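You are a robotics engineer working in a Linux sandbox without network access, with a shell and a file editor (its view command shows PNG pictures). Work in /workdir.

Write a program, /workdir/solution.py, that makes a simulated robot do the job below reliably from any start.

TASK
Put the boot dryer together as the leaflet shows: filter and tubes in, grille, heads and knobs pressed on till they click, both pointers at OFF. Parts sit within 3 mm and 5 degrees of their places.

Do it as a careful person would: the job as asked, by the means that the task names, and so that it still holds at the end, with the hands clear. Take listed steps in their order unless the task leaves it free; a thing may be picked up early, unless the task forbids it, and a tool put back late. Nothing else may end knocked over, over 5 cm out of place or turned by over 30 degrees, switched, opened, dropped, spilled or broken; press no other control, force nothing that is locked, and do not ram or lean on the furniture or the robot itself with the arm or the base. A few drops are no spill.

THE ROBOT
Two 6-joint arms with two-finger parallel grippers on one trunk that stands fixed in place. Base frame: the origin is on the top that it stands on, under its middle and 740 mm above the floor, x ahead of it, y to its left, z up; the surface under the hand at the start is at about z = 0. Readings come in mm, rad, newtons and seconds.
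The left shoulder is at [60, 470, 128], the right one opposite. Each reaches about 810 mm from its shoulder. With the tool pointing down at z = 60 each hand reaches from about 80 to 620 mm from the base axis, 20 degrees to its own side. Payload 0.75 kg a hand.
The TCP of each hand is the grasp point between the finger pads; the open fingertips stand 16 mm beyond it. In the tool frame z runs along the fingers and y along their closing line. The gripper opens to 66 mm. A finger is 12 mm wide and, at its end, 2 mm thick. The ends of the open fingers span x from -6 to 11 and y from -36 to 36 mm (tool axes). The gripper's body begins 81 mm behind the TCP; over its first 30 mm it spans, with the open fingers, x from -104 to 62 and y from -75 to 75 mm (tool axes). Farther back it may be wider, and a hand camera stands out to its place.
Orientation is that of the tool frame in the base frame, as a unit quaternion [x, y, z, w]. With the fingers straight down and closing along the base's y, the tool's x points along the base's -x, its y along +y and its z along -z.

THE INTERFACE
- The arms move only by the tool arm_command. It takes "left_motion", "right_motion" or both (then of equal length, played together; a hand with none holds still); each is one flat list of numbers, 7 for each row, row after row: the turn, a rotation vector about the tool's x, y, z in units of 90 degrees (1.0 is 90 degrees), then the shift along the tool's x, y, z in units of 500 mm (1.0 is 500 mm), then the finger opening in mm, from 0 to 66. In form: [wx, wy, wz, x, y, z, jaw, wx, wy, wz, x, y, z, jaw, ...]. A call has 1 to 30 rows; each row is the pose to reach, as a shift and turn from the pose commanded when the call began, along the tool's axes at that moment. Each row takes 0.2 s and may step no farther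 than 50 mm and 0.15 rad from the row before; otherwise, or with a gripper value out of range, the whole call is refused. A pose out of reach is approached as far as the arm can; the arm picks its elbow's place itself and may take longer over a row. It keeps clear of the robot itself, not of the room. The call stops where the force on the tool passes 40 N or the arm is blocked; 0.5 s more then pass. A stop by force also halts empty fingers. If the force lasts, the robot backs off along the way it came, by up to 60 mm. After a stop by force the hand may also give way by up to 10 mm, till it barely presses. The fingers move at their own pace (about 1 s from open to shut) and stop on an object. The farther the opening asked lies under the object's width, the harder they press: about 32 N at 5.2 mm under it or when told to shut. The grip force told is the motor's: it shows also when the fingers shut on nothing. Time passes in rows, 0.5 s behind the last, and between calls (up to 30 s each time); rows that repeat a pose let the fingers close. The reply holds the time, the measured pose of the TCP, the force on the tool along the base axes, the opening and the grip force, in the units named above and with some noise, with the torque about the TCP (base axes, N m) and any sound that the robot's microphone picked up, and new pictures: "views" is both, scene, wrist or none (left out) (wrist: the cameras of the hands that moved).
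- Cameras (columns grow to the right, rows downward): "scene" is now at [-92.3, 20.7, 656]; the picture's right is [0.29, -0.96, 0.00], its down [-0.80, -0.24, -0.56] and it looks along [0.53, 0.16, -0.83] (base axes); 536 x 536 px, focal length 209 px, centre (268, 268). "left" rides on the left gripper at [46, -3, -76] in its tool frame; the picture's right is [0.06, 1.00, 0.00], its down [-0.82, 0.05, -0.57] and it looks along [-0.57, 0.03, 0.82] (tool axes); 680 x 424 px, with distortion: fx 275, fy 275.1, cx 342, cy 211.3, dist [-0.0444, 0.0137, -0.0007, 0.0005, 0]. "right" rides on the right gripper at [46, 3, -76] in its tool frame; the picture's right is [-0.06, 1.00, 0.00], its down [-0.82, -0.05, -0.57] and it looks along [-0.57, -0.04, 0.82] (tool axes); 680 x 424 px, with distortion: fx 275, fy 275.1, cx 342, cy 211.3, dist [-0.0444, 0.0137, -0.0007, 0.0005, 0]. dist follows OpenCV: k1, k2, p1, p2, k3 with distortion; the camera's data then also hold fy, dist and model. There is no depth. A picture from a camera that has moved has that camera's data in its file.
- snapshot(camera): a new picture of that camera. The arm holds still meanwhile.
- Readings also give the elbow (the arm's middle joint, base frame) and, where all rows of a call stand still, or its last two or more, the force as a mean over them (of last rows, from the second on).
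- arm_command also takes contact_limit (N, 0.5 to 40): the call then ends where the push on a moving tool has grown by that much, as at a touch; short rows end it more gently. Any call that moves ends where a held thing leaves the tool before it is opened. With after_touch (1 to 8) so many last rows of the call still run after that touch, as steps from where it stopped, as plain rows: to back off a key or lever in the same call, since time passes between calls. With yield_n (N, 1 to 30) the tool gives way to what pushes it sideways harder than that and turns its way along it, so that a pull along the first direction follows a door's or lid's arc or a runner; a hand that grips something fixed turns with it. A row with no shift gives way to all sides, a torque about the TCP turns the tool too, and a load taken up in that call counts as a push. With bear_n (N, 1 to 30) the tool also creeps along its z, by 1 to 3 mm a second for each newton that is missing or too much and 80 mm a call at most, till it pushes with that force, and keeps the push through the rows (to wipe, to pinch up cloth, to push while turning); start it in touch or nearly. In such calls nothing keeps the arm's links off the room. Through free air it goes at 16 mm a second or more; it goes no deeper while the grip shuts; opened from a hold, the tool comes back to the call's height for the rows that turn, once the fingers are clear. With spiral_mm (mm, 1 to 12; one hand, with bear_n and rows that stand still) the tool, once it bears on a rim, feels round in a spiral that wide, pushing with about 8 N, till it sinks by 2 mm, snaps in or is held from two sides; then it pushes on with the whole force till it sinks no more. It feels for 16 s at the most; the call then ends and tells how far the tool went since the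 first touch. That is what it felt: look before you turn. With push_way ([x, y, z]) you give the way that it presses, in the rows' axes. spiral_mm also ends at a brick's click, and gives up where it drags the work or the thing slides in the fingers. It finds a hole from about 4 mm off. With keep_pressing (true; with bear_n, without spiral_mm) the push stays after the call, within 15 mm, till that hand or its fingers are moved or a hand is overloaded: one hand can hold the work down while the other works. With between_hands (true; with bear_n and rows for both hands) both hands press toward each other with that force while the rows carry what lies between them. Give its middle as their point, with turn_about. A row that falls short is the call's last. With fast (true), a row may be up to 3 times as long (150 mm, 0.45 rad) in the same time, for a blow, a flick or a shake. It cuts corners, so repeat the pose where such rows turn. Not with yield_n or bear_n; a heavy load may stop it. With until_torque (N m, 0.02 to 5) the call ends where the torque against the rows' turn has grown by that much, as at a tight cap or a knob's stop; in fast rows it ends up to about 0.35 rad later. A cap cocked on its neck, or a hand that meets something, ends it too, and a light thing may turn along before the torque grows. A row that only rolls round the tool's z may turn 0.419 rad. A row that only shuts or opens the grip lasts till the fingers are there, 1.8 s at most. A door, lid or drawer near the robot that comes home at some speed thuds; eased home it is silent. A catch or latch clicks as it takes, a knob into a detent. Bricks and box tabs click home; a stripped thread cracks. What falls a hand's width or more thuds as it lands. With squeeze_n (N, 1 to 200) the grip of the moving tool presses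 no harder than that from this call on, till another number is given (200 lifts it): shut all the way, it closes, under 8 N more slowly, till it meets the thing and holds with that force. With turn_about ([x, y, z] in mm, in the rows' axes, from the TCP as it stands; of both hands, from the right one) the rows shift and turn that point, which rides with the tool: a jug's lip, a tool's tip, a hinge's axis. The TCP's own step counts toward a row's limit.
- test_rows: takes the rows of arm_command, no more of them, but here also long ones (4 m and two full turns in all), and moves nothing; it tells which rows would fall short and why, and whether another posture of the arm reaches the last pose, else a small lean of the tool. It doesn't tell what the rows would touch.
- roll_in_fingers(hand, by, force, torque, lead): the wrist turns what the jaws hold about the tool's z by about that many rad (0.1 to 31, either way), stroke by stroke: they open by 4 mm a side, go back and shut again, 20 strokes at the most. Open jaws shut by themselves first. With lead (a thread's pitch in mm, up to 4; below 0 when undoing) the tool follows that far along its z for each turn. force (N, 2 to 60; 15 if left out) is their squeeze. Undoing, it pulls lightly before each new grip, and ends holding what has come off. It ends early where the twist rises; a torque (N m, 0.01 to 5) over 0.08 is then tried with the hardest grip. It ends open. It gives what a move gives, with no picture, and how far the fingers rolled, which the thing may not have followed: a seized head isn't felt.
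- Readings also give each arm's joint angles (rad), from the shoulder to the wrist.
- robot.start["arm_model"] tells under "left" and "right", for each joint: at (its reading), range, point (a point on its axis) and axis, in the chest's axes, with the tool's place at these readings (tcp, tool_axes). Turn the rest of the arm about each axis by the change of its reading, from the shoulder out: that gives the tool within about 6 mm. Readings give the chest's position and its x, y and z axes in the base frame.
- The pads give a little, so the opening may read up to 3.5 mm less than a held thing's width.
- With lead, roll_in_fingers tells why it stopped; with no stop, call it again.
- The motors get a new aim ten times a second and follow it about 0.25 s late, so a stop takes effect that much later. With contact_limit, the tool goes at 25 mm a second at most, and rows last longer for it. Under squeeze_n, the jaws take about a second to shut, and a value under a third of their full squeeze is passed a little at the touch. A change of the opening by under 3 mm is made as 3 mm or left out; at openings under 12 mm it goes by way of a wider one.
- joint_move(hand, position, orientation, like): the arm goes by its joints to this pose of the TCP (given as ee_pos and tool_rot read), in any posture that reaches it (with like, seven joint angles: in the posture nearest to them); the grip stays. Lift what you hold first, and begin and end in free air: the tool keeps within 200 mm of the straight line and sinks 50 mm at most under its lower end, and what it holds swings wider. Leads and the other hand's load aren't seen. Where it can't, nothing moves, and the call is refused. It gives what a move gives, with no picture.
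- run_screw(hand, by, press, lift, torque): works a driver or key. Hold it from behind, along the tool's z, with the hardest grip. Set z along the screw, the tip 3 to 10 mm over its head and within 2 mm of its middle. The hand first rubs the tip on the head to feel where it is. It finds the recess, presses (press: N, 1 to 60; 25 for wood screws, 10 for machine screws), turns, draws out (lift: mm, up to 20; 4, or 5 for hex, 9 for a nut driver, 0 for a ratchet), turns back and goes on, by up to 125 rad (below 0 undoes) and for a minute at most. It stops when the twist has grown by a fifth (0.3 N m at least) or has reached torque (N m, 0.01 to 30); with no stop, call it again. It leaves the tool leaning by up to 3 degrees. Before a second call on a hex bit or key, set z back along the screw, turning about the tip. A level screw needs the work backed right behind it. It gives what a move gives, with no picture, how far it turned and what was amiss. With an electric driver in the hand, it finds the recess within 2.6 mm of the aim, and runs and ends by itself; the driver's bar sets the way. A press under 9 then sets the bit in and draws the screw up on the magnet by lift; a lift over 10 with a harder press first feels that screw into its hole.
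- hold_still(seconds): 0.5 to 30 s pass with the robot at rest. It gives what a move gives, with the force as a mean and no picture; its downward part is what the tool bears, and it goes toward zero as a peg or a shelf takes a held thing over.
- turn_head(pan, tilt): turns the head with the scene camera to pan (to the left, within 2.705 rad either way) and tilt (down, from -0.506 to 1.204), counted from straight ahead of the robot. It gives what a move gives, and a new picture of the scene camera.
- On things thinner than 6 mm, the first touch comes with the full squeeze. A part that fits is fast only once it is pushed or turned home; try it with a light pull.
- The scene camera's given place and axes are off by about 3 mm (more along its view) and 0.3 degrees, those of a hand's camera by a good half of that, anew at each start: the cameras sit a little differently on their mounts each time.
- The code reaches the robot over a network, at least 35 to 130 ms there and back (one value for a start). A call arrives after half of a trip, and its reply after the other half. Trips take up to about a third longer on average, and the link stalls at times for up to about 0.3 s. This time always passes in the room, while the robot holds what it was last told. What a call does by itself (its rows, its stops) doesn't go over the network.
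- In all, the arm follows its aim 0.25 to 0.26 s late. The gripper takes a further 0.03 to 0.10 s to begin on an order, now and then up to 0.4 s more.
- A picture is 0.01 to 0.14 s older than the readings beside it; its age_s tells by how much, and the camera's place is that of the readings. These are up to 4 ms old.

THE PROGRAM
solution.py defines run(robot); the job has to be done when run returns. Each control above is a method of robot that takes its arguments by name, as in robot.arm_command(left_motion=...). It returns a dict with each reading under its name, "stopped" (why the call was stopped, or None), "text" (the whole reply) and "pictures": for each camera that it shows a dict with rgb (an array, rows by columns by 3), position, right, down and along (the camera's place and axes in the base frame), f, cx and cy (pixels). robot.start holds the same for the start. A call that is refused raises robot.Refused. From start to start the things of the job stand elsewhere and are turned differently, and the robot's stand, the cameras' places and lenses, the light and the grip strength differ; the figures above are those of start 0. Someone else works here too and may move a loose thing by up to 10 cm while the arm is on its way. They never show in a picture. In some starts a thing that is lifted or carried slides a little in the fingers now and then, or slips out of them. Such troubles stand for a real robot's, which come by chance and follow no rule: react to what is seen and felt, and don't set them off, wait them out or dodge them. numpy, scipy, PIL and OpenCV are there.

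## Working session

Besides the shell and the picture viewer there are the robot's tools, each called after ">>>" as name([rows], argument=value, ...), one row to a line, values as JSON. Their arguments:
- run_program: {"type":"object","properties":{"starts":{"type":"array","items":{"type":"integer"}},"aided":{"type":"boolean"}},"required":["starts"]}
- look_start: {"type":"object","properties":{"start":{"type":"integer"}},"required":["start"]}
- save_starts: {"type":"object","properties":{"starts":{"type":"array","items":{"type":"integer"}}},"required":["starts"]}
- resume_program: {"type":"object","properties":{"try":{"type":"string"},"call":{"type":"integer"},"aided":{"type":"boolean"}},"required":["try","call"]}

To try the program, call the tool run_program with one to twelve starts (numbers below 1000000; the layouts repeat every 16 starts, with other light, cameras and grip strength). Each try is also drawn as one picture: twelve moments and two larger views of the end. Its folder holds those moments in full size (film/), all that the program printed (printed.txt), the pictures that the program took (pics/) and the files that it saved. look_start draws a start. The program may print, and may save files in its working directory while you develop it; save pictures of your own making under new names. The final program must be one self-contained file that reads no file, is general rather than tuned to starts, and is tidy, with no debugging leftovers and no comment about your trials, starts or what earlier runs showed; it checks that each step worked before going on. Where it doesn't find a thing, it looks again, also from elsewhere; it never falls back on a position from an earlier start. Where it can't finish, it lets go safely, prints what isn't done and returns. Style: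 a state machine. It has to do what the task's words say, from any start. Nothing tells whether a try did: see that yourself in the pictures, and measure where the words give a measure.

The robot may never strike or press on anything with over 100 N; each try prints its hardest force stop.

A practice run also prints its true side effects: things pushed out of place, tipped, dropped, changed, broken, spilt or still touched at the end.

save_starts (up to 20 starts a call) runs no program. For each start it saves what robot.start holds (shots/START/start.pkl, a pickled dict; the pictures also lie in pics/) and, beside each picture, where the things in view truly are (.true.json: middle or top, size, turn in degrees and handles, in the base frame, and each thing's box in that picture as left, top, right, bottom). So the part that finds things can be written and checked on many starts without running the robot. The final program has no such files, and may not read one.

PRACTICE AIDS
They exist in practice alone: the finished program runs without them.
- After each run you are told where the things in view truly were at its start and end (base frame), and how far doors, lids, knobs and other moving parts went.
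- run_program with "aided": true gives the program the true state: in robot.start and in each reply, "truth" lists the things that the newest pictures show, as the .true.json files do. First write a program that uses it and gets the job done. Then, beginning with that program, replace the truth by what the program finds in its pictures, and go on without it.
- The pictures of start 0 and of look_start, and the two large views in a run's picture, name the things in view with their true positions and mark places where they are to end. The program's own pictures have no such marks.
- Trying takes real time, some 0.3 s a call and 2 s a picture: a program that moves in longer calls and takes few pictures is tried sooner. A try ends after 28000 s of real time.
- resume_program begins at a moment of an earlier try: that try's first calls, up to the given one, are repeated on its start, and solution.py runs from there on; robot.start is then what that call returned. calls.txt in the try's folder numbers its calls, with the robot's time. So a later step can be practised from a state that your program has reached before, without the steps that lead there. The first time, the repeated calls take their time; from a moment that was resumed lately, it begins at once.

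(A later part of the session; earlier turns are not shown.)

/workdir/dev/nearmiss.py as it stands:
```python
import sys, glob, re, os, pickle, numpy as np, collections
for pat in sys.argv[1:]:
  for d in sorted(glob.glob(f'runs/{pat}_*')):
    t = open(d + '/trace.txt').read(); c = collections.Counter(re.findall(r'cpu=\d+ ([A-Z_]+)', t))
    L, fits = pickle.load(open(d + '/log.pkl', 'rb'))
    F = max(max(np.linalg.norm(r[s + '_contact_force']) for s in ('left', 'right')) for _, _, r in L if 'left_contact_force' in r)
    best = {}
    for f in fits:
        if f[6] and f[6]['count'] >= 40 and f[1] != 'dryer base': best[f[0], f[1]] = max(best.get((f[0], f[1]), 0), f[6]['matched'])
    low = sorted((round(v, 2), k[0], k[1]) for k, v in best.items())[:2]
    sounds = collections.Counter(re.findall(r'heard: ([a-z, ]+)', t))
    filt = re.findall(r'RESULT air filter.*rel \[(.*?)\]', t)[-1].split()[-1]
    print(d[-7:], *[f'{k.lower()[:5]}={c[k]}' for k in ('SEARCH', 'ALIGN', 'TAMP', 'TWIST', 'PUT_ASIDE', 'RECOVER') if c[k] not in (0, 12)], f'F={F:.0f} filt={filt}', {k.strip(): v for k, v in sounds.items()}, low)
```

View /tmp/a.png

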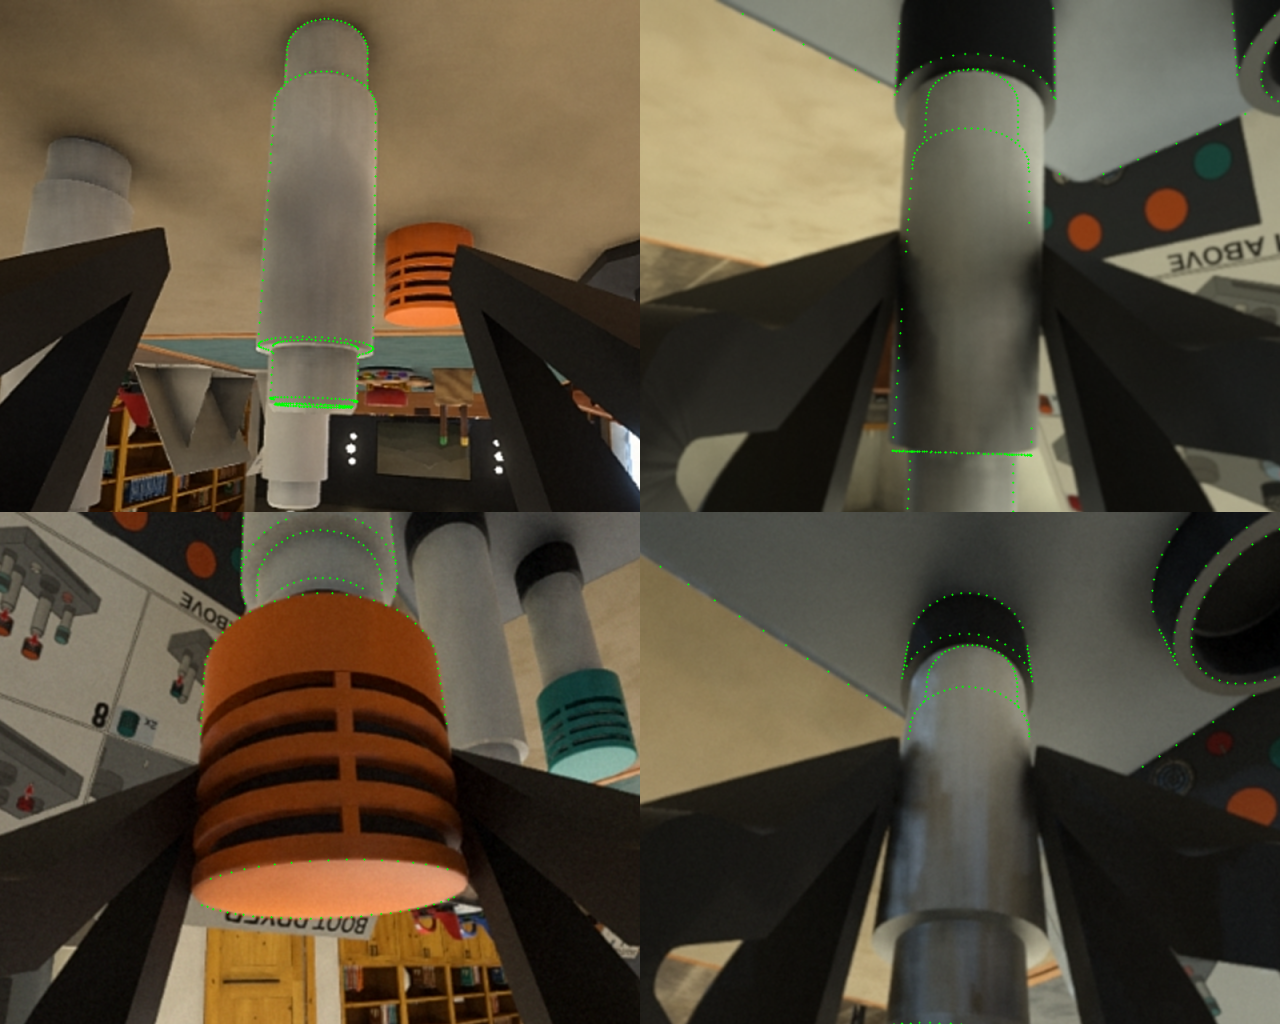

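>>> run_program(starts=[412,413,414,415,417,419,421,423,424,425,433,439])

```text
start 412: the program ran to its end; ended at 828 s after 605 calls; force stops 0; side effects: none; picture: runs/045_start412/film.png
truly, at the start (base frame, mm): dryer base middle [403.0, 96.0, 44.0], turned -95.0 degrees; air filter middle [240.0, 314.0, 11.0], turned -125.0 degrees; boot tube middle [353.0, 488.0, 83.0], turned 89.0 degrees; boot tube middle [363.0, 372.0, 83.0], turned 179.0 degrees; glove tube middle [249.0, 434.0, 55.0], turned 59.0 degrees; glove tube middle [395.0, 303.0, 55.0], turned -60.0 degrees; filter grille middle [221.0, 23.0, 14.0], turned -174.0 degrees; heat knob middle [254.0, -57.0, 11.0], turned -79.0 degrees; timer knob middle [201.0, -166.0, 11.0], turned -8.0 degrees; boot head middle [159.0, 192.0, 25.0], turned -106.0 degrees; boot head middle [165.0, 367.0, 25.0], turned 157.0 degrees; glove head middle [291.0, -165.0, 23.0], turned -143.0 degrees; glove head middle [118.0, -1.0, 23.0], turned 138.0 degrees
truly, at the end (base frame, mm): dryer base middle [403.0, 96.0, 44.0], turned -95.0 degrees; boot tube middle [452.0, 152.0, 149.0], turned 44.0 degrees; boot tube middle [443.0, 33.0, 149.0], turned 158.0 degrees; glove tube middle [418.0, 219.0, 121.0], turned -62.0 degrees; glove tube middle [398.0, -28.0, 121.0], turned 42.0 degrees; filter grille middle [367.0, 99.0, 80.0], turned -149.0 degrees; heat knob middle [363.0, 168.0, 77.0], turned -94.0 degrees; timer knob middle [351.0, 32.0, 77.0], turned -94.0 degrees; boot head middle [443.0, 33.0, 240.0], turned 29.0 degrees; boot head middle [452.0, 152.0, 240.0], turned -46.0 degrees; glove head middle [398.0, -28.0, 183.0], turned -179.0 degrees; glove head middle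 [418.0, 219.0, 183.0], turned -173.0 degrees
#605 The boot dryer is put together.
calls 605 cpu 69

start 413: the program ran to its end; ended at 1009 s after 660 calls; force stops 0; side effects: none; picture: runs/045_start413/film.png
truly, at the start (base frame, mm): dryer base middle [431.0, 14.0, 44.0], turned -89.0 degrees; air filter middle [199.0, 273.0, 11.0], turned -50.0 degrees; boot tube middle [429.0, 462.0, 83.0], turned -173.0 degrees; boot tube middle [422.0, 335.0, 83.0], turned -27.0 degrees; glove tube middle [291.0, 298.0, 55.0], turned -25.0 degrees; glove tube middle [455.0, 231.0, 55.0], turned -130.0 degrees; filter grille middle [181.0, 90.0, 14.0], turned -15.0 degrees; heat knob middle [216.0, -137.0, 11.0], turned 64.0 degrees; timer knob middle [285.0, -102.0, 11.0], turned -114.0 degrees; boot head middle [283.0, 102.0, 25.0], turned 77.0 degrees; boot head middle [221.0, 374.0, 25.0], turned -83.0 degrees; glove head middle [227.0, -246.0, 23.0], turned -126.0 degrees; glove head middle [285.0, -19.0, 23.0], turned -126.0 degrees; leaflet middle [664.0, -4.0, 133.0], turned -90.0 degrees
truly, at the end (base frame, mm): dryer base middle [431.0, 14.0, 44.0], turned -89.0 degrees; boot tube middle [478.0, -44.0, 149.0], turned 84.0 degrees; boot tube middle [475.0, 75.0, 149.0], turned -53.0 degrees; glove tube middle [439.0, -109.0, 121.0], turned -144.0 degrees; glove tube middle [434.0, 139.0, 121.0], turned 119.0 degrees; filter grille middle [395.0, 14.0, 80.0], turned -31.0 degrees; heat knob middle [384.0, 81.0, 77.0], turned -88.0 degrees; timer knob middle [387.0, -55.0, 77.0], turned -89.0 degrees; boot head middle [478.0, -44.0, 240.0], turned 71.0 degrees; boot head middle [475.0, 75.0, 240.0], turned 152.0 degrees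; glove head middle [439.0, -109.0, 183.0], turned -95.0 degrees; glove head middle [435.0, 138.0, 183.0], turned -142.0 degrees
#385 lift: the fingers are empty
#660 The boot dryer is put together.
calls 660 cpu 78

start 414: the program ran to its end; ended at 1073 s after 651 calls; force stops 0; side effects: none; picture: runs/045_start414/film.png
truly, at the start (base frame, mm): dryer base middle [400.0, 113.0, 44.0], turned -91.0 degrees; air filter middle [146.0, 269.0, 11.0], turned -97.0 degrees; boot tube middle [339.0, 413.0, 83.0], turned 56.0 degrees; boot tube middle [449.0, 338.0, 83.0], turned 1.0 degrees; glove tube middle [271.0, 383.0, 55.0], turned 73.0 degrees; glove tube middle [227.0, 198.0, 55.0], turned 58.0 degrees; filter grille middle [256.0, 80.0, 14.0], turned 88.0 degrees; heat knob middle [98.0, -40.0, 11.0], turned 77.0 degrees; timer knob middle [165.0, -117.0, 11.0], turned -167.0 degrees; boot head middle [78.0, 184.0, 25.0], turned -8.0 degrees; boot head middle [35.0, 273.0, 25.0], turned -93.0 degrees; glove head middle [214.0, -53.0, 23.0], turned 14.0 degrees; glove head middle [124.0, 84.0, 23.0], turned -157.0 degrees
truly, at the end (base frame, mm): dryer base middle [455.0, 238.0, 44.0], turned -90.0 degrees; air filter middle [419.0, 238.0, 77.0], turned 173.0 degrees; boot tube middle [494.0, 168.0, 159.0], turned -165.0 degrees; boot tube middle [513.0, 299.0, 159.0], turned -67.0 degrees; glove tube middle [460.0, 362.0, 121.0], turned -149.0 degrees; glove tube middle [460.0, 114.0, 121.0], turned 155.0 degrees; filter grille middle [419.0, 238.0, 80.0], turned 59.0 degrees; heat knob middle [409.0, 306.0, 77.0], turned -90.0 degrees; timer knob middle [409.0, 170.0, 77.0], turned -89.0 degrees; boot head middle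 [226.0, 239.0, 25.0], turned 17.0 degrees; boot head middle [35.0, 273.0, 25.0], turned -93.0 degrees; glove head middle [460.0, 114.0, 183.0], turned 91.0 degrees; glove head middle [461.0, 362.0, 183.0], turned -93.0 degrees
#371 survey: row 1 steps farther than a row can; nothing moved
#598 carry: the boot tube isn't where it was
#644 choose: the boot tube can't be gripped
#645 choose: the boot tube can't be gripped
#646 choose: the boot tube can't be gripped
#647 choose: the boot tube can't be gripped
#648 choose: the boot tube can't be gripped
#649 choose: the boot tube can't be gripped
#650 choose: the boot tube can't be gripped
#650 Not done: boot tube, boot head, boot head
calls 650 cpu 131

start 415: the program ran to its end; ended at 1100 s after 656 calls; force stops 0; side effects: none; picture: runs/045_start415/film.png
truly, at the start (base frame, mm): dryer base middle [412.0, 18.0, 44.0], turned -90.0 degrees; air filter middle [317.0, 239.0, 11.0], turned -54.0 degrees; boot tube middle [469.0, 414.0, 83.0], turned -72.0 degrees; boot tube middle [470.0, 285.0, 83.0], turned 84.0 degrees; glove tube middle [310.0, 327.0, 55.0], turned 49.0 degrees; glove tube middle [408.0, 250.0, 55.0], turned -84.0 degrees; filter grille middle [261.0, 33.0, 14.0], turned -78.0 degrees; heat knob middle [122.0, 28.0, 11.0], turned 43.0 degrees; timer knob middle [187.0, -72.0, 11.0], turned 17.0 degrees; boot head middle [201.0, 144.0, 25.0], turned -74.0 degrees; boot head middle [73.0, 276.0, 25.0], turned -114.0 degrees; glove head middle [79.0, -169.0, 23.0], turned 164.0 degrees; glove head middle [263.0, -63.0, 23.0], turned -139.0 degrees; leaflet middle [652.0, 142.0, 133.0], turned -87.0 degrees
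truly, at the end (base frame, mm): dryer base middle [412.0, 18.0, 44.0], turned -90.0 degrees; boot tube middle [457.0, -42.0, 149.0], turned 7.0 degrees; boot tube middle [457.0, 78.0, 149.0], turned 63.0 degrees; glove tube middle [416.0, -107.0, 121.0], turned -88.0 degrees; glove tube middle [417.0, 142.0, 121.0], turned -121.0 degrees; filter grille middle [376.0, 18.0, 80.0], turned -84.0 degrees; heat knob middle [366.0, 86.0, 77.0], turned -88.0 degrees; timer knob middle [366.0, -50.0, 77.0], turned -91.0 degrees; boot head middle [457.0, -42.0, 240.0], turned -127.0 degrees; boot head middle [457.0, 78.0, 240.0], turned 36.0 degrees; glove head middle [417.0, -106.0, 184.0], turned 121.0 degrees; glove head middle [417.0, 142.0, 183.0], turned -157.0 degrees
#102 take: the filter grille isn't where it was
#656 The boot dryer is put together.
calls 656 cpu 95

start 417: the program ran to its end; ended at 977 s after 634 calls; force stops 0; side effects: none; picture: runs/045_start417/film.png
truly, at the start (base frame, mm): dryer base middle [260.0, 55.0, 44.0], turned -135.0 degrees; air filter middle [266.0, 369.0, 11.0], turned -117.0 degrees; boot tube middle [366.0, 536.0, 83.0], turned 61.0 degrees; boot tube middle [461.0, 244.0, 83.0], turned 43.0 degrees; glove tube middle [417.0, 341.0, 55.0], turned 66.0 degrees; glove tube middle [365.0, 308.0, 55.0], turned -159.0 degrees; filter grille middle [114.0, 152.0, 14.0], turned -44.0 degrees; heat knob middle [-31.0, 212.0, 11.0], turned -61.0 degrees; timer knob middle [-78.0, 147.0, 11.0], turned -2.0 degrees; boot head middle [185.0, 308.0, 25.0], turned -52.0 degrees; boot head middle [246.0, 496.0, 25.0], turned -4.0 degrees; glove head middle [-59.0, -147.0, 23.0], turned 107.0 degrees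; glove head middle [51.0, 252.0, 23.0], turned 26.0 degrees; leaflet middle [531.0, -461.0, 133.0], turned 45.0 degrees
truly, at the end (base frame, mm): dryer base middle [260.0, 55.0, 44.0], turned -135.0 degrees; air filter middle [235.0, 81.0, 77.0], turned -171.0 degrees; boot tube middle [250.0, -19.0, 149.0], turned -27.0 degrees; boot tube middle [334.0, 66.0, 149.0], turned 16.0 degrees; glove tube middle [176.0, -36.0, 121.0], turned 14.0 degrees; glove tube middle [352.0, 139.0, 121.0], turned 140.0 degrees; filter grille middle [235.0, 81.0, 80.0], turned -23.0 degrees; heat knob middle [276.0, 136.0, 77.0], turned -137.0 degrees; timer knob middle [180.0, 40.0, 77.0], turned -135.0 degrees; boot head middle [334.0, 65.0, 240.0], turned -176.0 degrees; boot head middle [250.0, -19.0, 240.0], turned 173.0 degrees; glove head middle [176.0, -36.0, 183.0], turned 55.0 degrees; glove head middle [352.0, 139.0, 184.0], turned -50.0 degrees; leaflet middle [531.0, -461.0, 133.0], turned 45.0 degrees
#53 take: the air filter isn't where it was
#634 The boot dryer is put together.
calls 634 cpu 94

start 419: the program ran to its end; ended at 801 s after 573 calls; force stops 0; side effects: none; picture: runs/045_start419/film.png
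truly, at the start (base frame, mm): dryer base middle [409.0, 42.0, 44.0], turned -90.0 degrees; air filter middle [273.0, 184.0, 11.0], turned 108.0 degrees; boot tube middle [197.0, 471.0, 83.0], turned -168.0 degrees; boot tube middle [403.0, 245.0, 83.0], turned -102.0 degrees; glove tube middle [293.0, 434.0, 55.0], turned 82.0 degrees; glove tube middle [366.0, 322.0, 55.0], turned -41.0 degrees; filter grille middle [257.0, 58.0, 14.0], turned 30.0 degrees; heat knob middle [254.0, -43.0, 11.0], turned -75.0 degrees; timer knob middle [202.0, -159.0, 11.0], turned -122.0 degrees; boot head middle [155.0, 211.0, 25.0], turned -72.0 degrees; boot head middle [254.0, 303.0, 25.0], turned -47.0 degrees; glove head middle [172.0, -240.0, 23.0], turned -52.0 degrees; glove head middle [160.0, 13.0, 23.0], turned -77.0 degrees; leaflet middle [641.0, 123.0, 133.0], turned -96.0 degrees
truly, at the end (base frame, mm): dryer base middle [409.0, 42.0, 44.0], turned -90.0 degrees; boot tube middle [453.0, 102.0, 149.0], turned -87.0 degrees; boot tube middle [454.0, -17.0, 149.0], turned -66.0 degrees; glove tube middle [414.0, -82.0, 121.0], turned -62.0 degrees; glove tube middle [413.0, 166.0, 121.0], turned -90.0 degrees; filter grille middle [373.0, 42.0, 80.0], turned 1.0 degrees; heat knob middle [362.0, 110.0, 77.0], turned -89.0 degrees; timer knob middle [363.0, -26.0, 77.0], turned -89.0 degrees; boot head middle [454.0, -17.0, 240.0], turned -114.0 degrees; boot head middle [453.0, 102.0, 240.0], turned -161.0 degrees; glove head middle [414.0, -82.0, 183.0], turned 53.0 degrees; glove head middle [413.0, 166.0, 183.0], turned -48.0 degrees
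#573 The boot dryer is put together.
calls 573 cpu 68

start 421: the program ran to its end; ended at 1334 s after 883 calls; force stops 0; side effects: none; picture: runs/045_start421/film.png
truly, at the start (base frame, mm): dryer base middle [407.0, 2.0, 44.0], turned 92.0 degrees; air filter middle [194.0, 235.0, 11.0], turned -54.0 degrees; boot tube middle [217.0, 364.0, 83.0], turned 97.0 degrees; boot tube middle [406.0, 273.0, 83.0], turned 121.0 degrees; glove tube middle [259.0, 282.0, 55.0], turned 87.0 degrees; glove tube middle [223.0, 150.0, 55.0], turned 145.0 degrees; filter grille middle [241.0, 43.0, 14.0], turned 14.0 degrees; heat knob middle [167.0, -105.0, 11.0], turned -76.0 degrees; timer knob middle [234.0, -127.0, 11.0], turned -162.0 degrees; boot head middle [144.0, -26.0, 25.0], turned -56.0 degrees; boot head middle [101.0, 256.0, 25.0], turned -42.0 degrees; glove head middle [116.0, -216.0, 23.0], turned 177.0 degrees; glove head middle [235.0, -66.0, 23.0], turned 10.0 degrees; leaflet middle [622.0, -57.0, 133.0], turned -88.0 degrees
truly, at the end (base frame, mm): dryer base middle [407.0, 2.0, 44.0], turned 92.0 degrees; boot tube middle [365.0, -60.0, 149.0], turned -140.0 degrees; boot tube middle [360.0, 60.0, 149.0], turned 95.0 degrees; glove tube middle [398.0, 125.0, 121.0], turned -38.0 degrees; glove tube middle [407.0, -122.0, 121.0], turned 122.0 degrees; filter grille middle [443.0, 3.0, 80.0], turned -13.0 degrees; heat knob middle [456.0, -65.0, 77.0], turned 92.0 degrees; timer knob middle [451.0, 71.0, 77.0], turned 92.0 degrees; boot head middle [365.0, -60.0, 240.0], turned -134.0 degrees; boot head middle [360.0, 60.0, 240.0], turned 114.0 degrees; glove head middle [407.0, -122.0, 183.0], turned -177.0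 degrees; glove head middle [398.0, 125.0, 183.0], turned 15.0 degrees
#136 carry: the part slipped out of the fingers
#883 The boot dryer is put together.
calls 883 cpu 96

start 423: the program ran to its end; ended at 826 s after 595 calls; force stops 0; side effects: none; picture: runs/045_start423/film.png
truly, at the start (base frame, mm): dryer base middle [253.0, 66.0, 44.0], turned -128.0 degrees; air filter middle [294.0, 334.0, 11.0], turned 39.0 degrees; boot tube middle [543.0, 462.0, 83.0], turned 177.0 degrees; boot tube middle [422.0, 223.0, 83.0], turned -154.0 degrees; glove tube middle [357.0, 264.0, 55.0], turned 74.0 degrees; glove tube middle [363.0, 371.0, 55.0], turned 85.0 degrees; filter grille middle [130.0, 242.0, 14.0], turned -138.0 degrees; heat knob middle [32.0, 93.0, 11.0], turned -176.0 degrees; timer knob middle [-25.0, 202.0, 11.0], turned 143.0 degrees; boot head middle [189.0, 297.0, 25.0], turned -124.0 degrees; boot head middle [350.0, 492.0, 25.0], turned -144.0 degrees; glove head middle [-95.0, 146.0, 23.0], turned -128.0 degrees; glove head middle [52.0, 182.0, 23.0], turned -133.0 degrees; leaflet middle [531.0, -461.0, 133.0], turned 45.0 degrees
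truly, at the end (base frame, mm): dryer base middle [253.0, 66.0, 44.0], turned -128.0 degrees; air filter middle [224.0, 89.0, 77.0], turned -29.0 degrees; boot tube middle [252.0, -9.0, 149.0], turned 108.0 degrees; boot tube middle [325.0, 87.0, 149.0], turned 161.0 degrees; glove tube middle [181.0, -35.0, 121.0], turned 28.0 degrees; glove tube middle [333.0, 162.0, 121.0], turned 57.0 degrees; filter grille middle [224.0, 88.0, 80.0], turned 144.0 degrees; heat knob middle [258.0, 148.0, 77.0], turned -127.0 degrees; timer knob middle [175.0, 41.0, 77.0], turned -128.0 degrees; boot head middle [252.0, -9.0, 240.0], turned -24.0 degrees; boot head middle [325.0, 87.0, 240.0], turned 137.0 degrees; glove head middle [181.0, -35.0, 183.0], turned -76.0 degrees; glove head middle [333.0, 162.0, 183.0], turned -82.0 degrees; leaflet middle [531.0, -461.0, 133.0], turned 45.0 degrees
#498 stroke: the part slipped out of the fingers
#595 The boot dryer is put together.
calls 595 cpu 64

start 424: the program ran to its end; ended at 940 s after 616 calls; force stops 0; side effects: none; picture: runs/045_start424/film.png
truly, at the start (base frame, mm): dryer base middle [372.0, 100.0, 44.0], turned -82.0 degrees; air filter middle [63.0, 226.0, 11.0], turned -128.0 degrees; boot tube middle [258.0, 341.0, 20.0], turned -145.0 degrees; boot tube middle [433.0, 339.0, 83.0], turned 18.0 degrees; glove tube middle [324.0, 438.0, 16.0], turned -67.0 degrees; glove tube middle [364.0, 355.0, 55.0], turned -80.0 degrees; filter grille middle [81.0, 70.0, 14.0], turned -91.0 degrees; heat knob middle [121.0, -49.0, 11.0], turned -71.0 degrees; timer knob middle [215.0, -61.0, 11.0], turned 21.0 degrees; boot head middle [212.0, 236.0, 25.0], turned -80.0 degrees; boot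 head middle [215.0, 316.0, 25.0], turned -2.0 degrees; glove head middle [215.0, -221.0, 23.0], turned -143.0 degrees; glove head middle [201.0, 136.0, 23.0], turned 172.0 degrees; leaflet middle [619.0, 99.0, 133.0], turned -92.0 degrees
truly, at the end (base frame, mm): dryer base middle [372.0, 100.0, 44.0], turned -82.0 degrees; air filter middle [337.0, 95.0, 77.0], turned -101.0 degrees; boot tube middle [425.0, 46.0, 149.0], turned 131.0 degrees; boot tube middle [409.0, 165.0, 149.0], turned -3.0 degrees; glove tube middle [394.0, -23.0, 121.0], turned -22.0 degrees; glove tube middle [361.0, 224.0, 121.0], turned -91.0 degrees; filter grille middle [337.0, 95.0, 80.0], turned -53.0 degrees; heat knob middle [318.0, 161.0, 77.0], turned -82.0 degrees; timer knob middle [336.0, 26.0, 77.0], turned -83.0 degrees; boot head middle [409.0, 165.0, 240.0], turned -58.0 degrees; boot head middle [425.0, 46.0, 240.0], turned 121.0 degrees; glove head middle [394.0, -23.0, 183.0], turned -99.0 degrees; glove head middle [361.0, 223.0, 184.0], turned -174.0 degrees
#496 carry: the part slipped out of the fingers
#616 The boot dryer is put together.
calls 616 cpu 82

start 425: the program ran to its end; ended at 842 s after 599 calls; force stops 0; side effects: none; picture: runs/045_start425/film.png
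truly, at the start (base frame, mm): dryer base middle [427.0, 27.0, 44.0], turned -98.0 degrees; air filter middle [194.0, 76.0, 11.0], turned 176.0 degrees; boot tube middle [364.0, 387.0, 83.0], turned -152.0 degrees; boot tube middle [416.0, 240.0, 83.0], turned -72.0 degrees; glove tube middle [253.0, 294.0, 55.0], turned -70.0 degrees; glove tube middle [348.0, 282.0, 55.0], turned -71.0 degrees; filter grille middle [155.0, -18.0, 14.0], turned -79.0 degrees; heat knob middle [265.0, -21.0, 11.0], turned 128.0 degrees; timer knob middle [205.0, -139.0, 11.0], turned 139.0 degrees; boot head middle [142.0, 148.0, 25.0], turned -170.0 degrees; boot head middle [168.0, 289.0, 25.0], turned 115.0 degrees; glove head middle [70.0, -222.0, 23.0], turned -59.0 degrees; glove head middle [273.0, 70.0, 23.0], turned -12.0 degrees; leaflet middle [662.0, 65.0, 133.0], turned -92.0 degrees
truly, at the end (base frame, mm): dryer base middle [427.0, 27.0, 44.0], turned -98.0 degrees; boot tube middle [480.0, 80.0, 149.0], turned 164.0 degrees; boot tube middle [463.0, -38.0, 149.0], turned 30.0 degrees; glove tube middle [414.0, -97.0, 121.0], turned 152.0 degrees; glove tube middle [450.0, 149.0, 121.0], turned -114.0 degrees; filter grille middle [391.0, 32.0, 80.0], turned -43.0 degrees; heat knob middle [391.0, 101.0, 77.0], turned -99.0 degrees; timer knob middle [371.0, -33.0, 77.0], turned -99.0 degrees; boot head middle [463.0, -38.0, 240.0], turned 115.0 degrees; boot head middle [480.0, 80.0, 240.0], turned 40.0 degrees; glove head middle [414.0, -97.0, 183.0], turned 27.0 degrees; glove head middle [450.0, 149.0, 183.0], turned 9.0 degrees
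#599 The boot dryer is put together.
calls 599 cpu 63

start 433: the program ran to its end; ended at 840 s after 577 calls; force stops 0; side effects: none; picture: runs/045_start433/film.png
truly, at the start (base frame, mm): dryer base middle [260.0, 55.0, 44.0], turned -135.0 degrees; air filter middle [266.0, 369.0, 11.0], turned -117.0 degrees; boot tube middle [366.0, 536.0, 83.0], turned 61.0 degrees; boot tube middle [461.0, 244.0, 83.0], turned 43.0 degrees; glove tube middle [417.0, 341.0, 55.0], turned 66.0 degrees; glove tube middle [365.0, 308.0, 55.0], turned -159.0 degrees; filter grille middle [114.0, 152.0, 14.0], turned -44.0 degrees; heat knob middle [-31.0, 212.0, 11.0], turned -61.0 degrees; timer knob middle [-78.0, 147.0, 11.0], turned -2.0 degrees; boot head middle [185.0, 308.0, 25.0], turned -52.0 degrees; boot head middle [246.0, 496.0, 25.0], turned -4.0 degrees; glove head middle [-59.0, -147.0, 23.0], turned 107.0 degrees; glove head middle [51.0, 252.0, 23.0], turned 26.0 degrees; leaflet middle [531.0, -461.0, 133.0], turned 45.0 degrees
truly, at the end (base frame, mm): dryer base middle [260.0, 55.0, 44.0], turned -135.0 degrees; air filter middle [236.0, 80.0, 77.0], turned -60.0 degrees; boot tube middle [250.0, -19.0, 149.0], turned -11.0 degrees; boot tube middle [335.0, 66.0, 149.0], turned 16.0 degrees; glove tube middle [352.0, 139.0, 121.0], turned 51.0 degrees; glove tube middle [176.0, -36.0, 121.0], turned 127.0 degrees; filter grille middle [235.0, 81.0, 80.0], turned -23.0 degrees; heat knob middle [276.0, 136.0, 77.0], turned -136.0 degrees; timer knob middle [180.0, 40.0, 77.0], turned -136.0 degrees; boot head middle [250.0, -19.0, 240.0], turned -177.0 degrees; boot head middle [335.0, 66.0, 240.0], turned 173.0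 degrees; glove head middle [176.0, -36.0, 183.0], turned 54.0 degrees; glove head middle [353.0, 139.0, 184.0], turned 167.0 degrees; leaflet middle [531.0, -461.0, 133.0], turned 45.0 degrees
#577 The boot dryer is put together.
calls 577 cpu 63

start 439: the program ran to its end; ended at 765 s after 556 calls; force stops 0; side effects: none; picture: runs/045_start439/film.png
truly, at the start (base frame, mm): dryer base middle [253.0, 66.0, 44.0], turned -128.0 degrees; air filter middle [294.0, 334.0, 11.0], turned 39.0 degrees; boot tube middle [543.0, 462.0, 83.0], turned 177.0 degrees; boot tube middle [422.0, 223.0, 83.0], turned -154.0 degrees; glove tube middle [357.0, 264.0, 55.0], turned 74.0 degrees; glove tube middle [363.0, 371.0, 55.0], turned 85.0 degrees; filter grille middle [130.0, 242.0, 14.0], turned -138.0 degrees; heat knob middle [32.0, 93.0, 11.0], turned -176.0 degrees; timer knob middle [-25.0, 202.0, 11.0], turned 143.0 degrees; boot head middle [189.0, 297.0, 25.0], turned -124.0 degrees; boot head middle [350.0, 492.0, 25.0], turned -144.0 degrees; glove head middle [-95.0, 146.0, 23.0], turned -128.0 degrees; glove head middle [52.0, 182.0, 23.0], turned -133.0 degrees; leaflet middle [531.0, -461.0, 133.0], turned 45.0 degrees
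truly, at the end (base frame, mm): dryer base middle [253.0, 66.0, 44.0], turned -128.0 degrees; air filter middle [224.0, 89.0, 77.0], turned -30.0 degrees; boot tube middle [252.0, -9.0, 149.0], turned 106.0 degrees; boot tube middle [325.0, 87.0, 149.0], turned -178.0 degrees; glove tube middle [181.0, -35.0, 121.0], turned 29.0 degrees; glove tube middle [333.0, 162.0, 121.0], turned 46.0 degrees; filter grille middle [224.0, 88.0, 80.0], turned 154.0 degrees; heat knob middle [258.0, 148.0, 77.0], turned -126.0 degrees; timer knob middle [175.0, 41.0, 77.0], turned -128.0 degrees; boot head middle [252.0, -9.0, 240.0], turned -12.0 degrees; boot head middle [325.0, 86.0, 241.0], turned 160.0 degrees; glove head middle [181.0, -35.0, 183.0], turned -76.0 degrees; glove head middle [333.0, 162.0, 184.0], turned -93.0 degrees; leaflet middle [531.0, -461.0, 133.0], turned 45.0 degrees
#556 The boot dryer is put together.
calls 556 cpu 62
```

```bash
cd /workdir && cp /tmp/final_v2.py solution.py; python3 dev/nearmiss.py 045; f=runs/045_start414/trace.txt; grep -n "cpu=\|^!!\|RESULT\|fit-scene\|heard\|stopped" $f | cut -c1-190 | sed -n '95,175p'
```

```text
tart412 align=13 tamp=1 F=21 filt=-0.4 {'snap': 7} [(0.66, 315, 'glove tube'), (0.67, 310, 'glove tube')]
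tart413 searc=1 tamp=1 twist=1 recov=1 F=25 filt=-0.8 {'snap': 7} [(0.62, 309, 'glove tube'), (0.73, 291, 'glove tube')]
tart414 searc=2 tamp=1 put_a=1 recov=8 F=22 filt=-0.3 {'snap': 5, 'thud': 2} [(0.3, 597, 'boot tube'), (0.34, 595, 'boot tube')]
tart415 searc=2 tamp=1 recov=1 F=23 filt=-0.6 {'snap': 7} [(0.22, 102, 'filter grille'), (0.63, 358, 'glove tube')]
tart417 searc=2 align=13 tamp=1 recov=1 F=23 filt=-0.6 {'snap': 7} [(0.08, 53, 'air filter'), (0.63, 169, 'heat knob')]
tart419 tamp=1 F=26 filt=-0.7 {'snap': 7} [(0.61, 276, 'glove tube'), (0.66, 271, 'glove tube')]
tart421 searc=1 tamp=1 twist=6 put_a=1 recov=1 F=23 filt=-0.7 {'snap': 7, 'thud': 1} [(0.63, 173, 'heat knob'), (0.65, 208, 'heat knob')]
tart423 align=14 tamp=1 F=22 filt=-0.5 {'snap': 7} [(0.7, 115, 'heat knob'), (0.7, 198, 'glove tube')]
tart424 searc=1 tamp=1 put_a=2 recov=1 F=25 filt=-0.6 {'snap': 7} [(0.56, 261, 'glove tube'), (0.67, 233, 'glove tube')]
tart425 tamp=1 F=23 filt=-0.6 {'snap': 7} [(0.68, 414, 'boot tube'), (0.7, 303, 'glove tube')]
tart433 tamp=2 F=38 filt=-0.5 {'snap': 7} [(0.63, 121, 'heat knob'), (0.66, 171, 'timer knob')]
tart439 tamp=1 F=22 filt=-0.8 {'snap': 7} [(0.76, 226, 'glove tube'), (0.77, 170, 'timer knob')]
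296:#258 t=382.8 cpu=41 LIFT
300:#260 t=384.2 cpu=42 CARRY
305:#262 t=389.6 cpu=43 ALIGN
311:#267 t=395.8 cpu=44 PRESS
324:#277 t=404.8 cpu=45 STROKE
325:#283 t=414.4 cpu=45 VERIFY
328:   RESULT glove tube@[403.7 238.1 121.5] lean 0 yaw -66.8 rel [-0.2 -1.1  0.6] survey turn 24.0 
329:#284 t=414.4 cpu=45 SURVEY
330:   #286 fit-scene dryer base: m=0.80 n=386 s=0.47 d=[-0.5  0.2 -0. ] [-0. -0. -0.]
331:#286 t=419.8 cpu=46 CALIBRATE
332:#286 t=419.8 cpu=46 CHOOSE
333:#286 t=419.8 cpu=46 APPROACH left boot tube@[448.  340.8  82.5] lean 0 yaw 0.0 tilt 10 aside=False
335:   #289 fit-scene dryer base: m=0.79 n=386 s=0.47 d=[-0.5  0.2 -0. ] [-0. -0. -0.]
336:#289 t=424.3 cpu=46 TAKE
340:#295 t=431.1 cpu=47 LIFT
344:#297 t=432.4 cpu=47 CARRY
349:#299 t=439.3 cpu=48 ALIGN
355:#308 t=448.7 cpu=49 PRESS
368:#318 t=457.6 cpu=50 STROKE
369:#324 t=466.4 cpu=50 VERIFY
372:   RESULT boot tube@[443.6 173.3 148.6] lean 0 yaw -6.9 rel [-0.1 -0.9  0.2] survey turn 84.0 
373:#325 t=466.4 cpu=50 SURVEY
374:   #327 fit-scene dryer base: m=0.86 n=334 s=0.52 d=[-0.4  0.1 -0. ] [-0. -0.  0.]
375:#327 t=472.7 cpu=51 CALIBRATE
376:#327 t=472.7 cpu=51 CHOOSE
377:#327 t=472.7 cpu=51 APPROACH left boot tube@[339.6 416.8  82.5] lean 0 yaw 0.0 tilt 20 aside=False
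379:   #330 fit-scene dryer base: m=0.85 n=334 s=0.52 d=[-0.5  0.1 -0. ] [-0.  -0.   0.1]
380:#330 t=476.2 cpu=52 TAKE
384:#336 t=482.7 cpu=52 LIFT
391:#338 t=484.1 cpu=54 CARRY
396:#341 t=496.0 cpu=55 ALIGN
402:#346 t=502.4 cpu=56 PRESS
421:#362 t=517.6 cpu=57 STROKE
422:#368 t=526.5 cpu=57 VERIFY
425:   RESULT boot tube@[442.   53.5 148.3] lean 0 yaw -18.9 rel [-0.5 -0.8 -0.1] survey turn 72.0 
426:#369 t=526.5 cpu=58 SURVEY
427:   #370 t=536.5 arm_command {} | heard: thud
428:   #371 t=542.7 arm_command {} | left hand out of reach, approached as far as the arm can: row 28 (row 28: joint 5 at its end (1 is at the shoulder); short by 10.0 mm and 0.052 rad) / he
429:!! survey: row 1 steps farther than a row can; nothing moved
430:#371 t=542.7 cpu=60 RECOVER
431:#373 t=545.3 cpu=60 SURVEY
432:   #376 fit-scene dryer base: m=0.27 n=283 s=0.12 d=[ 0.4  0.2 -0. ] [-0.  -0.   0.1]
433:   #376 fit-scene dryer base: m=0.60 n=597 s=0.32 d=[-7.3  8.2  0. ] [-0.  -0.   0.3]
436:#376 t=553.9 cpu=61 CALIBRATE
437:#376 t=553.9 cpu=61 SEARCH
453:#403 t=636.9 cpu=83 CHOOSE
454:#403 t=636.9 cpu=84 APPROACH right glove tube@[ 308.  -186.9   15.5] lean 90 yaw 72.0 tilt 50 aside=False
456:   #406 fit-scene dryer base: m=0.80 n=395 s=0.45 d=[ 0.  -0.6 -0. ] [-0.  -0.   0.1]
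457:#406 t=661.8 cpu=84 TAKE
461:#412 t=668.1 cpu=84 LIFT
468:#414 t=669.5 cpu=85 CARRY
476:#416 t=676.7 cpu=87 ALIGN
485:#425 t=687.0 cpu=88 PRESS
518:#447 t=711.2 cpu=90 STROKE
519:#453 t=721.1 cpu=91 VERIFY
522:   RESULT glove tube@[458.2 114.8 120.9] lean 1 yaw 54.1 rel [ 0.6  0.  -0.1] survey turn 144.0 
523:#454 t=721.1 cpu=91 SURVEY
524:   #457 fit-scene dryer base: m=0.83 n=342 s=0.50 d=[ 0.3 -0.4 -0. ] [-0.  -0.   0.1]
525:#457 t=730.9 cpu=91 CALIBRATE
526:#457 t=730.9 cpu=91 CHOOSE
527:#457 t=730.9 cpu=92 APPROACH left glove tube@[282.8 353.   15.5] lean 90 yaw 100.8 tilt 44 aside=False
529:   #460 fit-scene dryer base: m=0.84 n=342 s=0.50 d=[ 0.3 -0.5 -0. ] [-0.  -0.   0.1]
530:#460 t=737.3 cpu=92 TAKE
534:#466 t=743.7 cpu=92 LIFT
538:#468 t=745.1 cpu=92 CARRY
543:#471 t=756.6 cpu=93 ALIGN
552:#476 t=763.1 cpu=95 PRESS
568:#486 t=772.1 cpu=96 STROKE
569:#492 t=782.3 cpu=96 VERIFY
572:   RESULT glove tube@[457.8 364.9 121. ] lean 0 yaw -113.8 rel [-1.6  0.2  0.2] survey turn -24.0 
573:#493 t=782.3 cpu=96 SURVEY
574:   #495 fit-scene dryer base: m=0.89 n=287 s=0.57 d=[-0.5 -0.1 -0. ] [ 0.  -0.   0.2]
575:#495 t=788.9 cpu=97 CALIBRATE
576:#495 t=788.9 cpu=97 CHOOSE
577:#495 t=788.9 cpu=98 APPROACH left glove head@[123.5  83.8  23. ] lean 0 yaw 0.0 tilt 10 aside=False
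579:   #499 fit-scene dryer base: m=0.88 n=284 s=0.57 d=[-0.5 -0.2 -0. ] [ 0.  -0.   0.2]
580:#499 t=797.8 cpu=98 TAKE
584:#505 t=804.2 cpu=98 LIFT
588:#507 t=805.6 cpu=98 CARRY
593:#510 t=816.5 cpu=99 ALIGN
599:#515 t=821.6 cpu=99 PRESS
```

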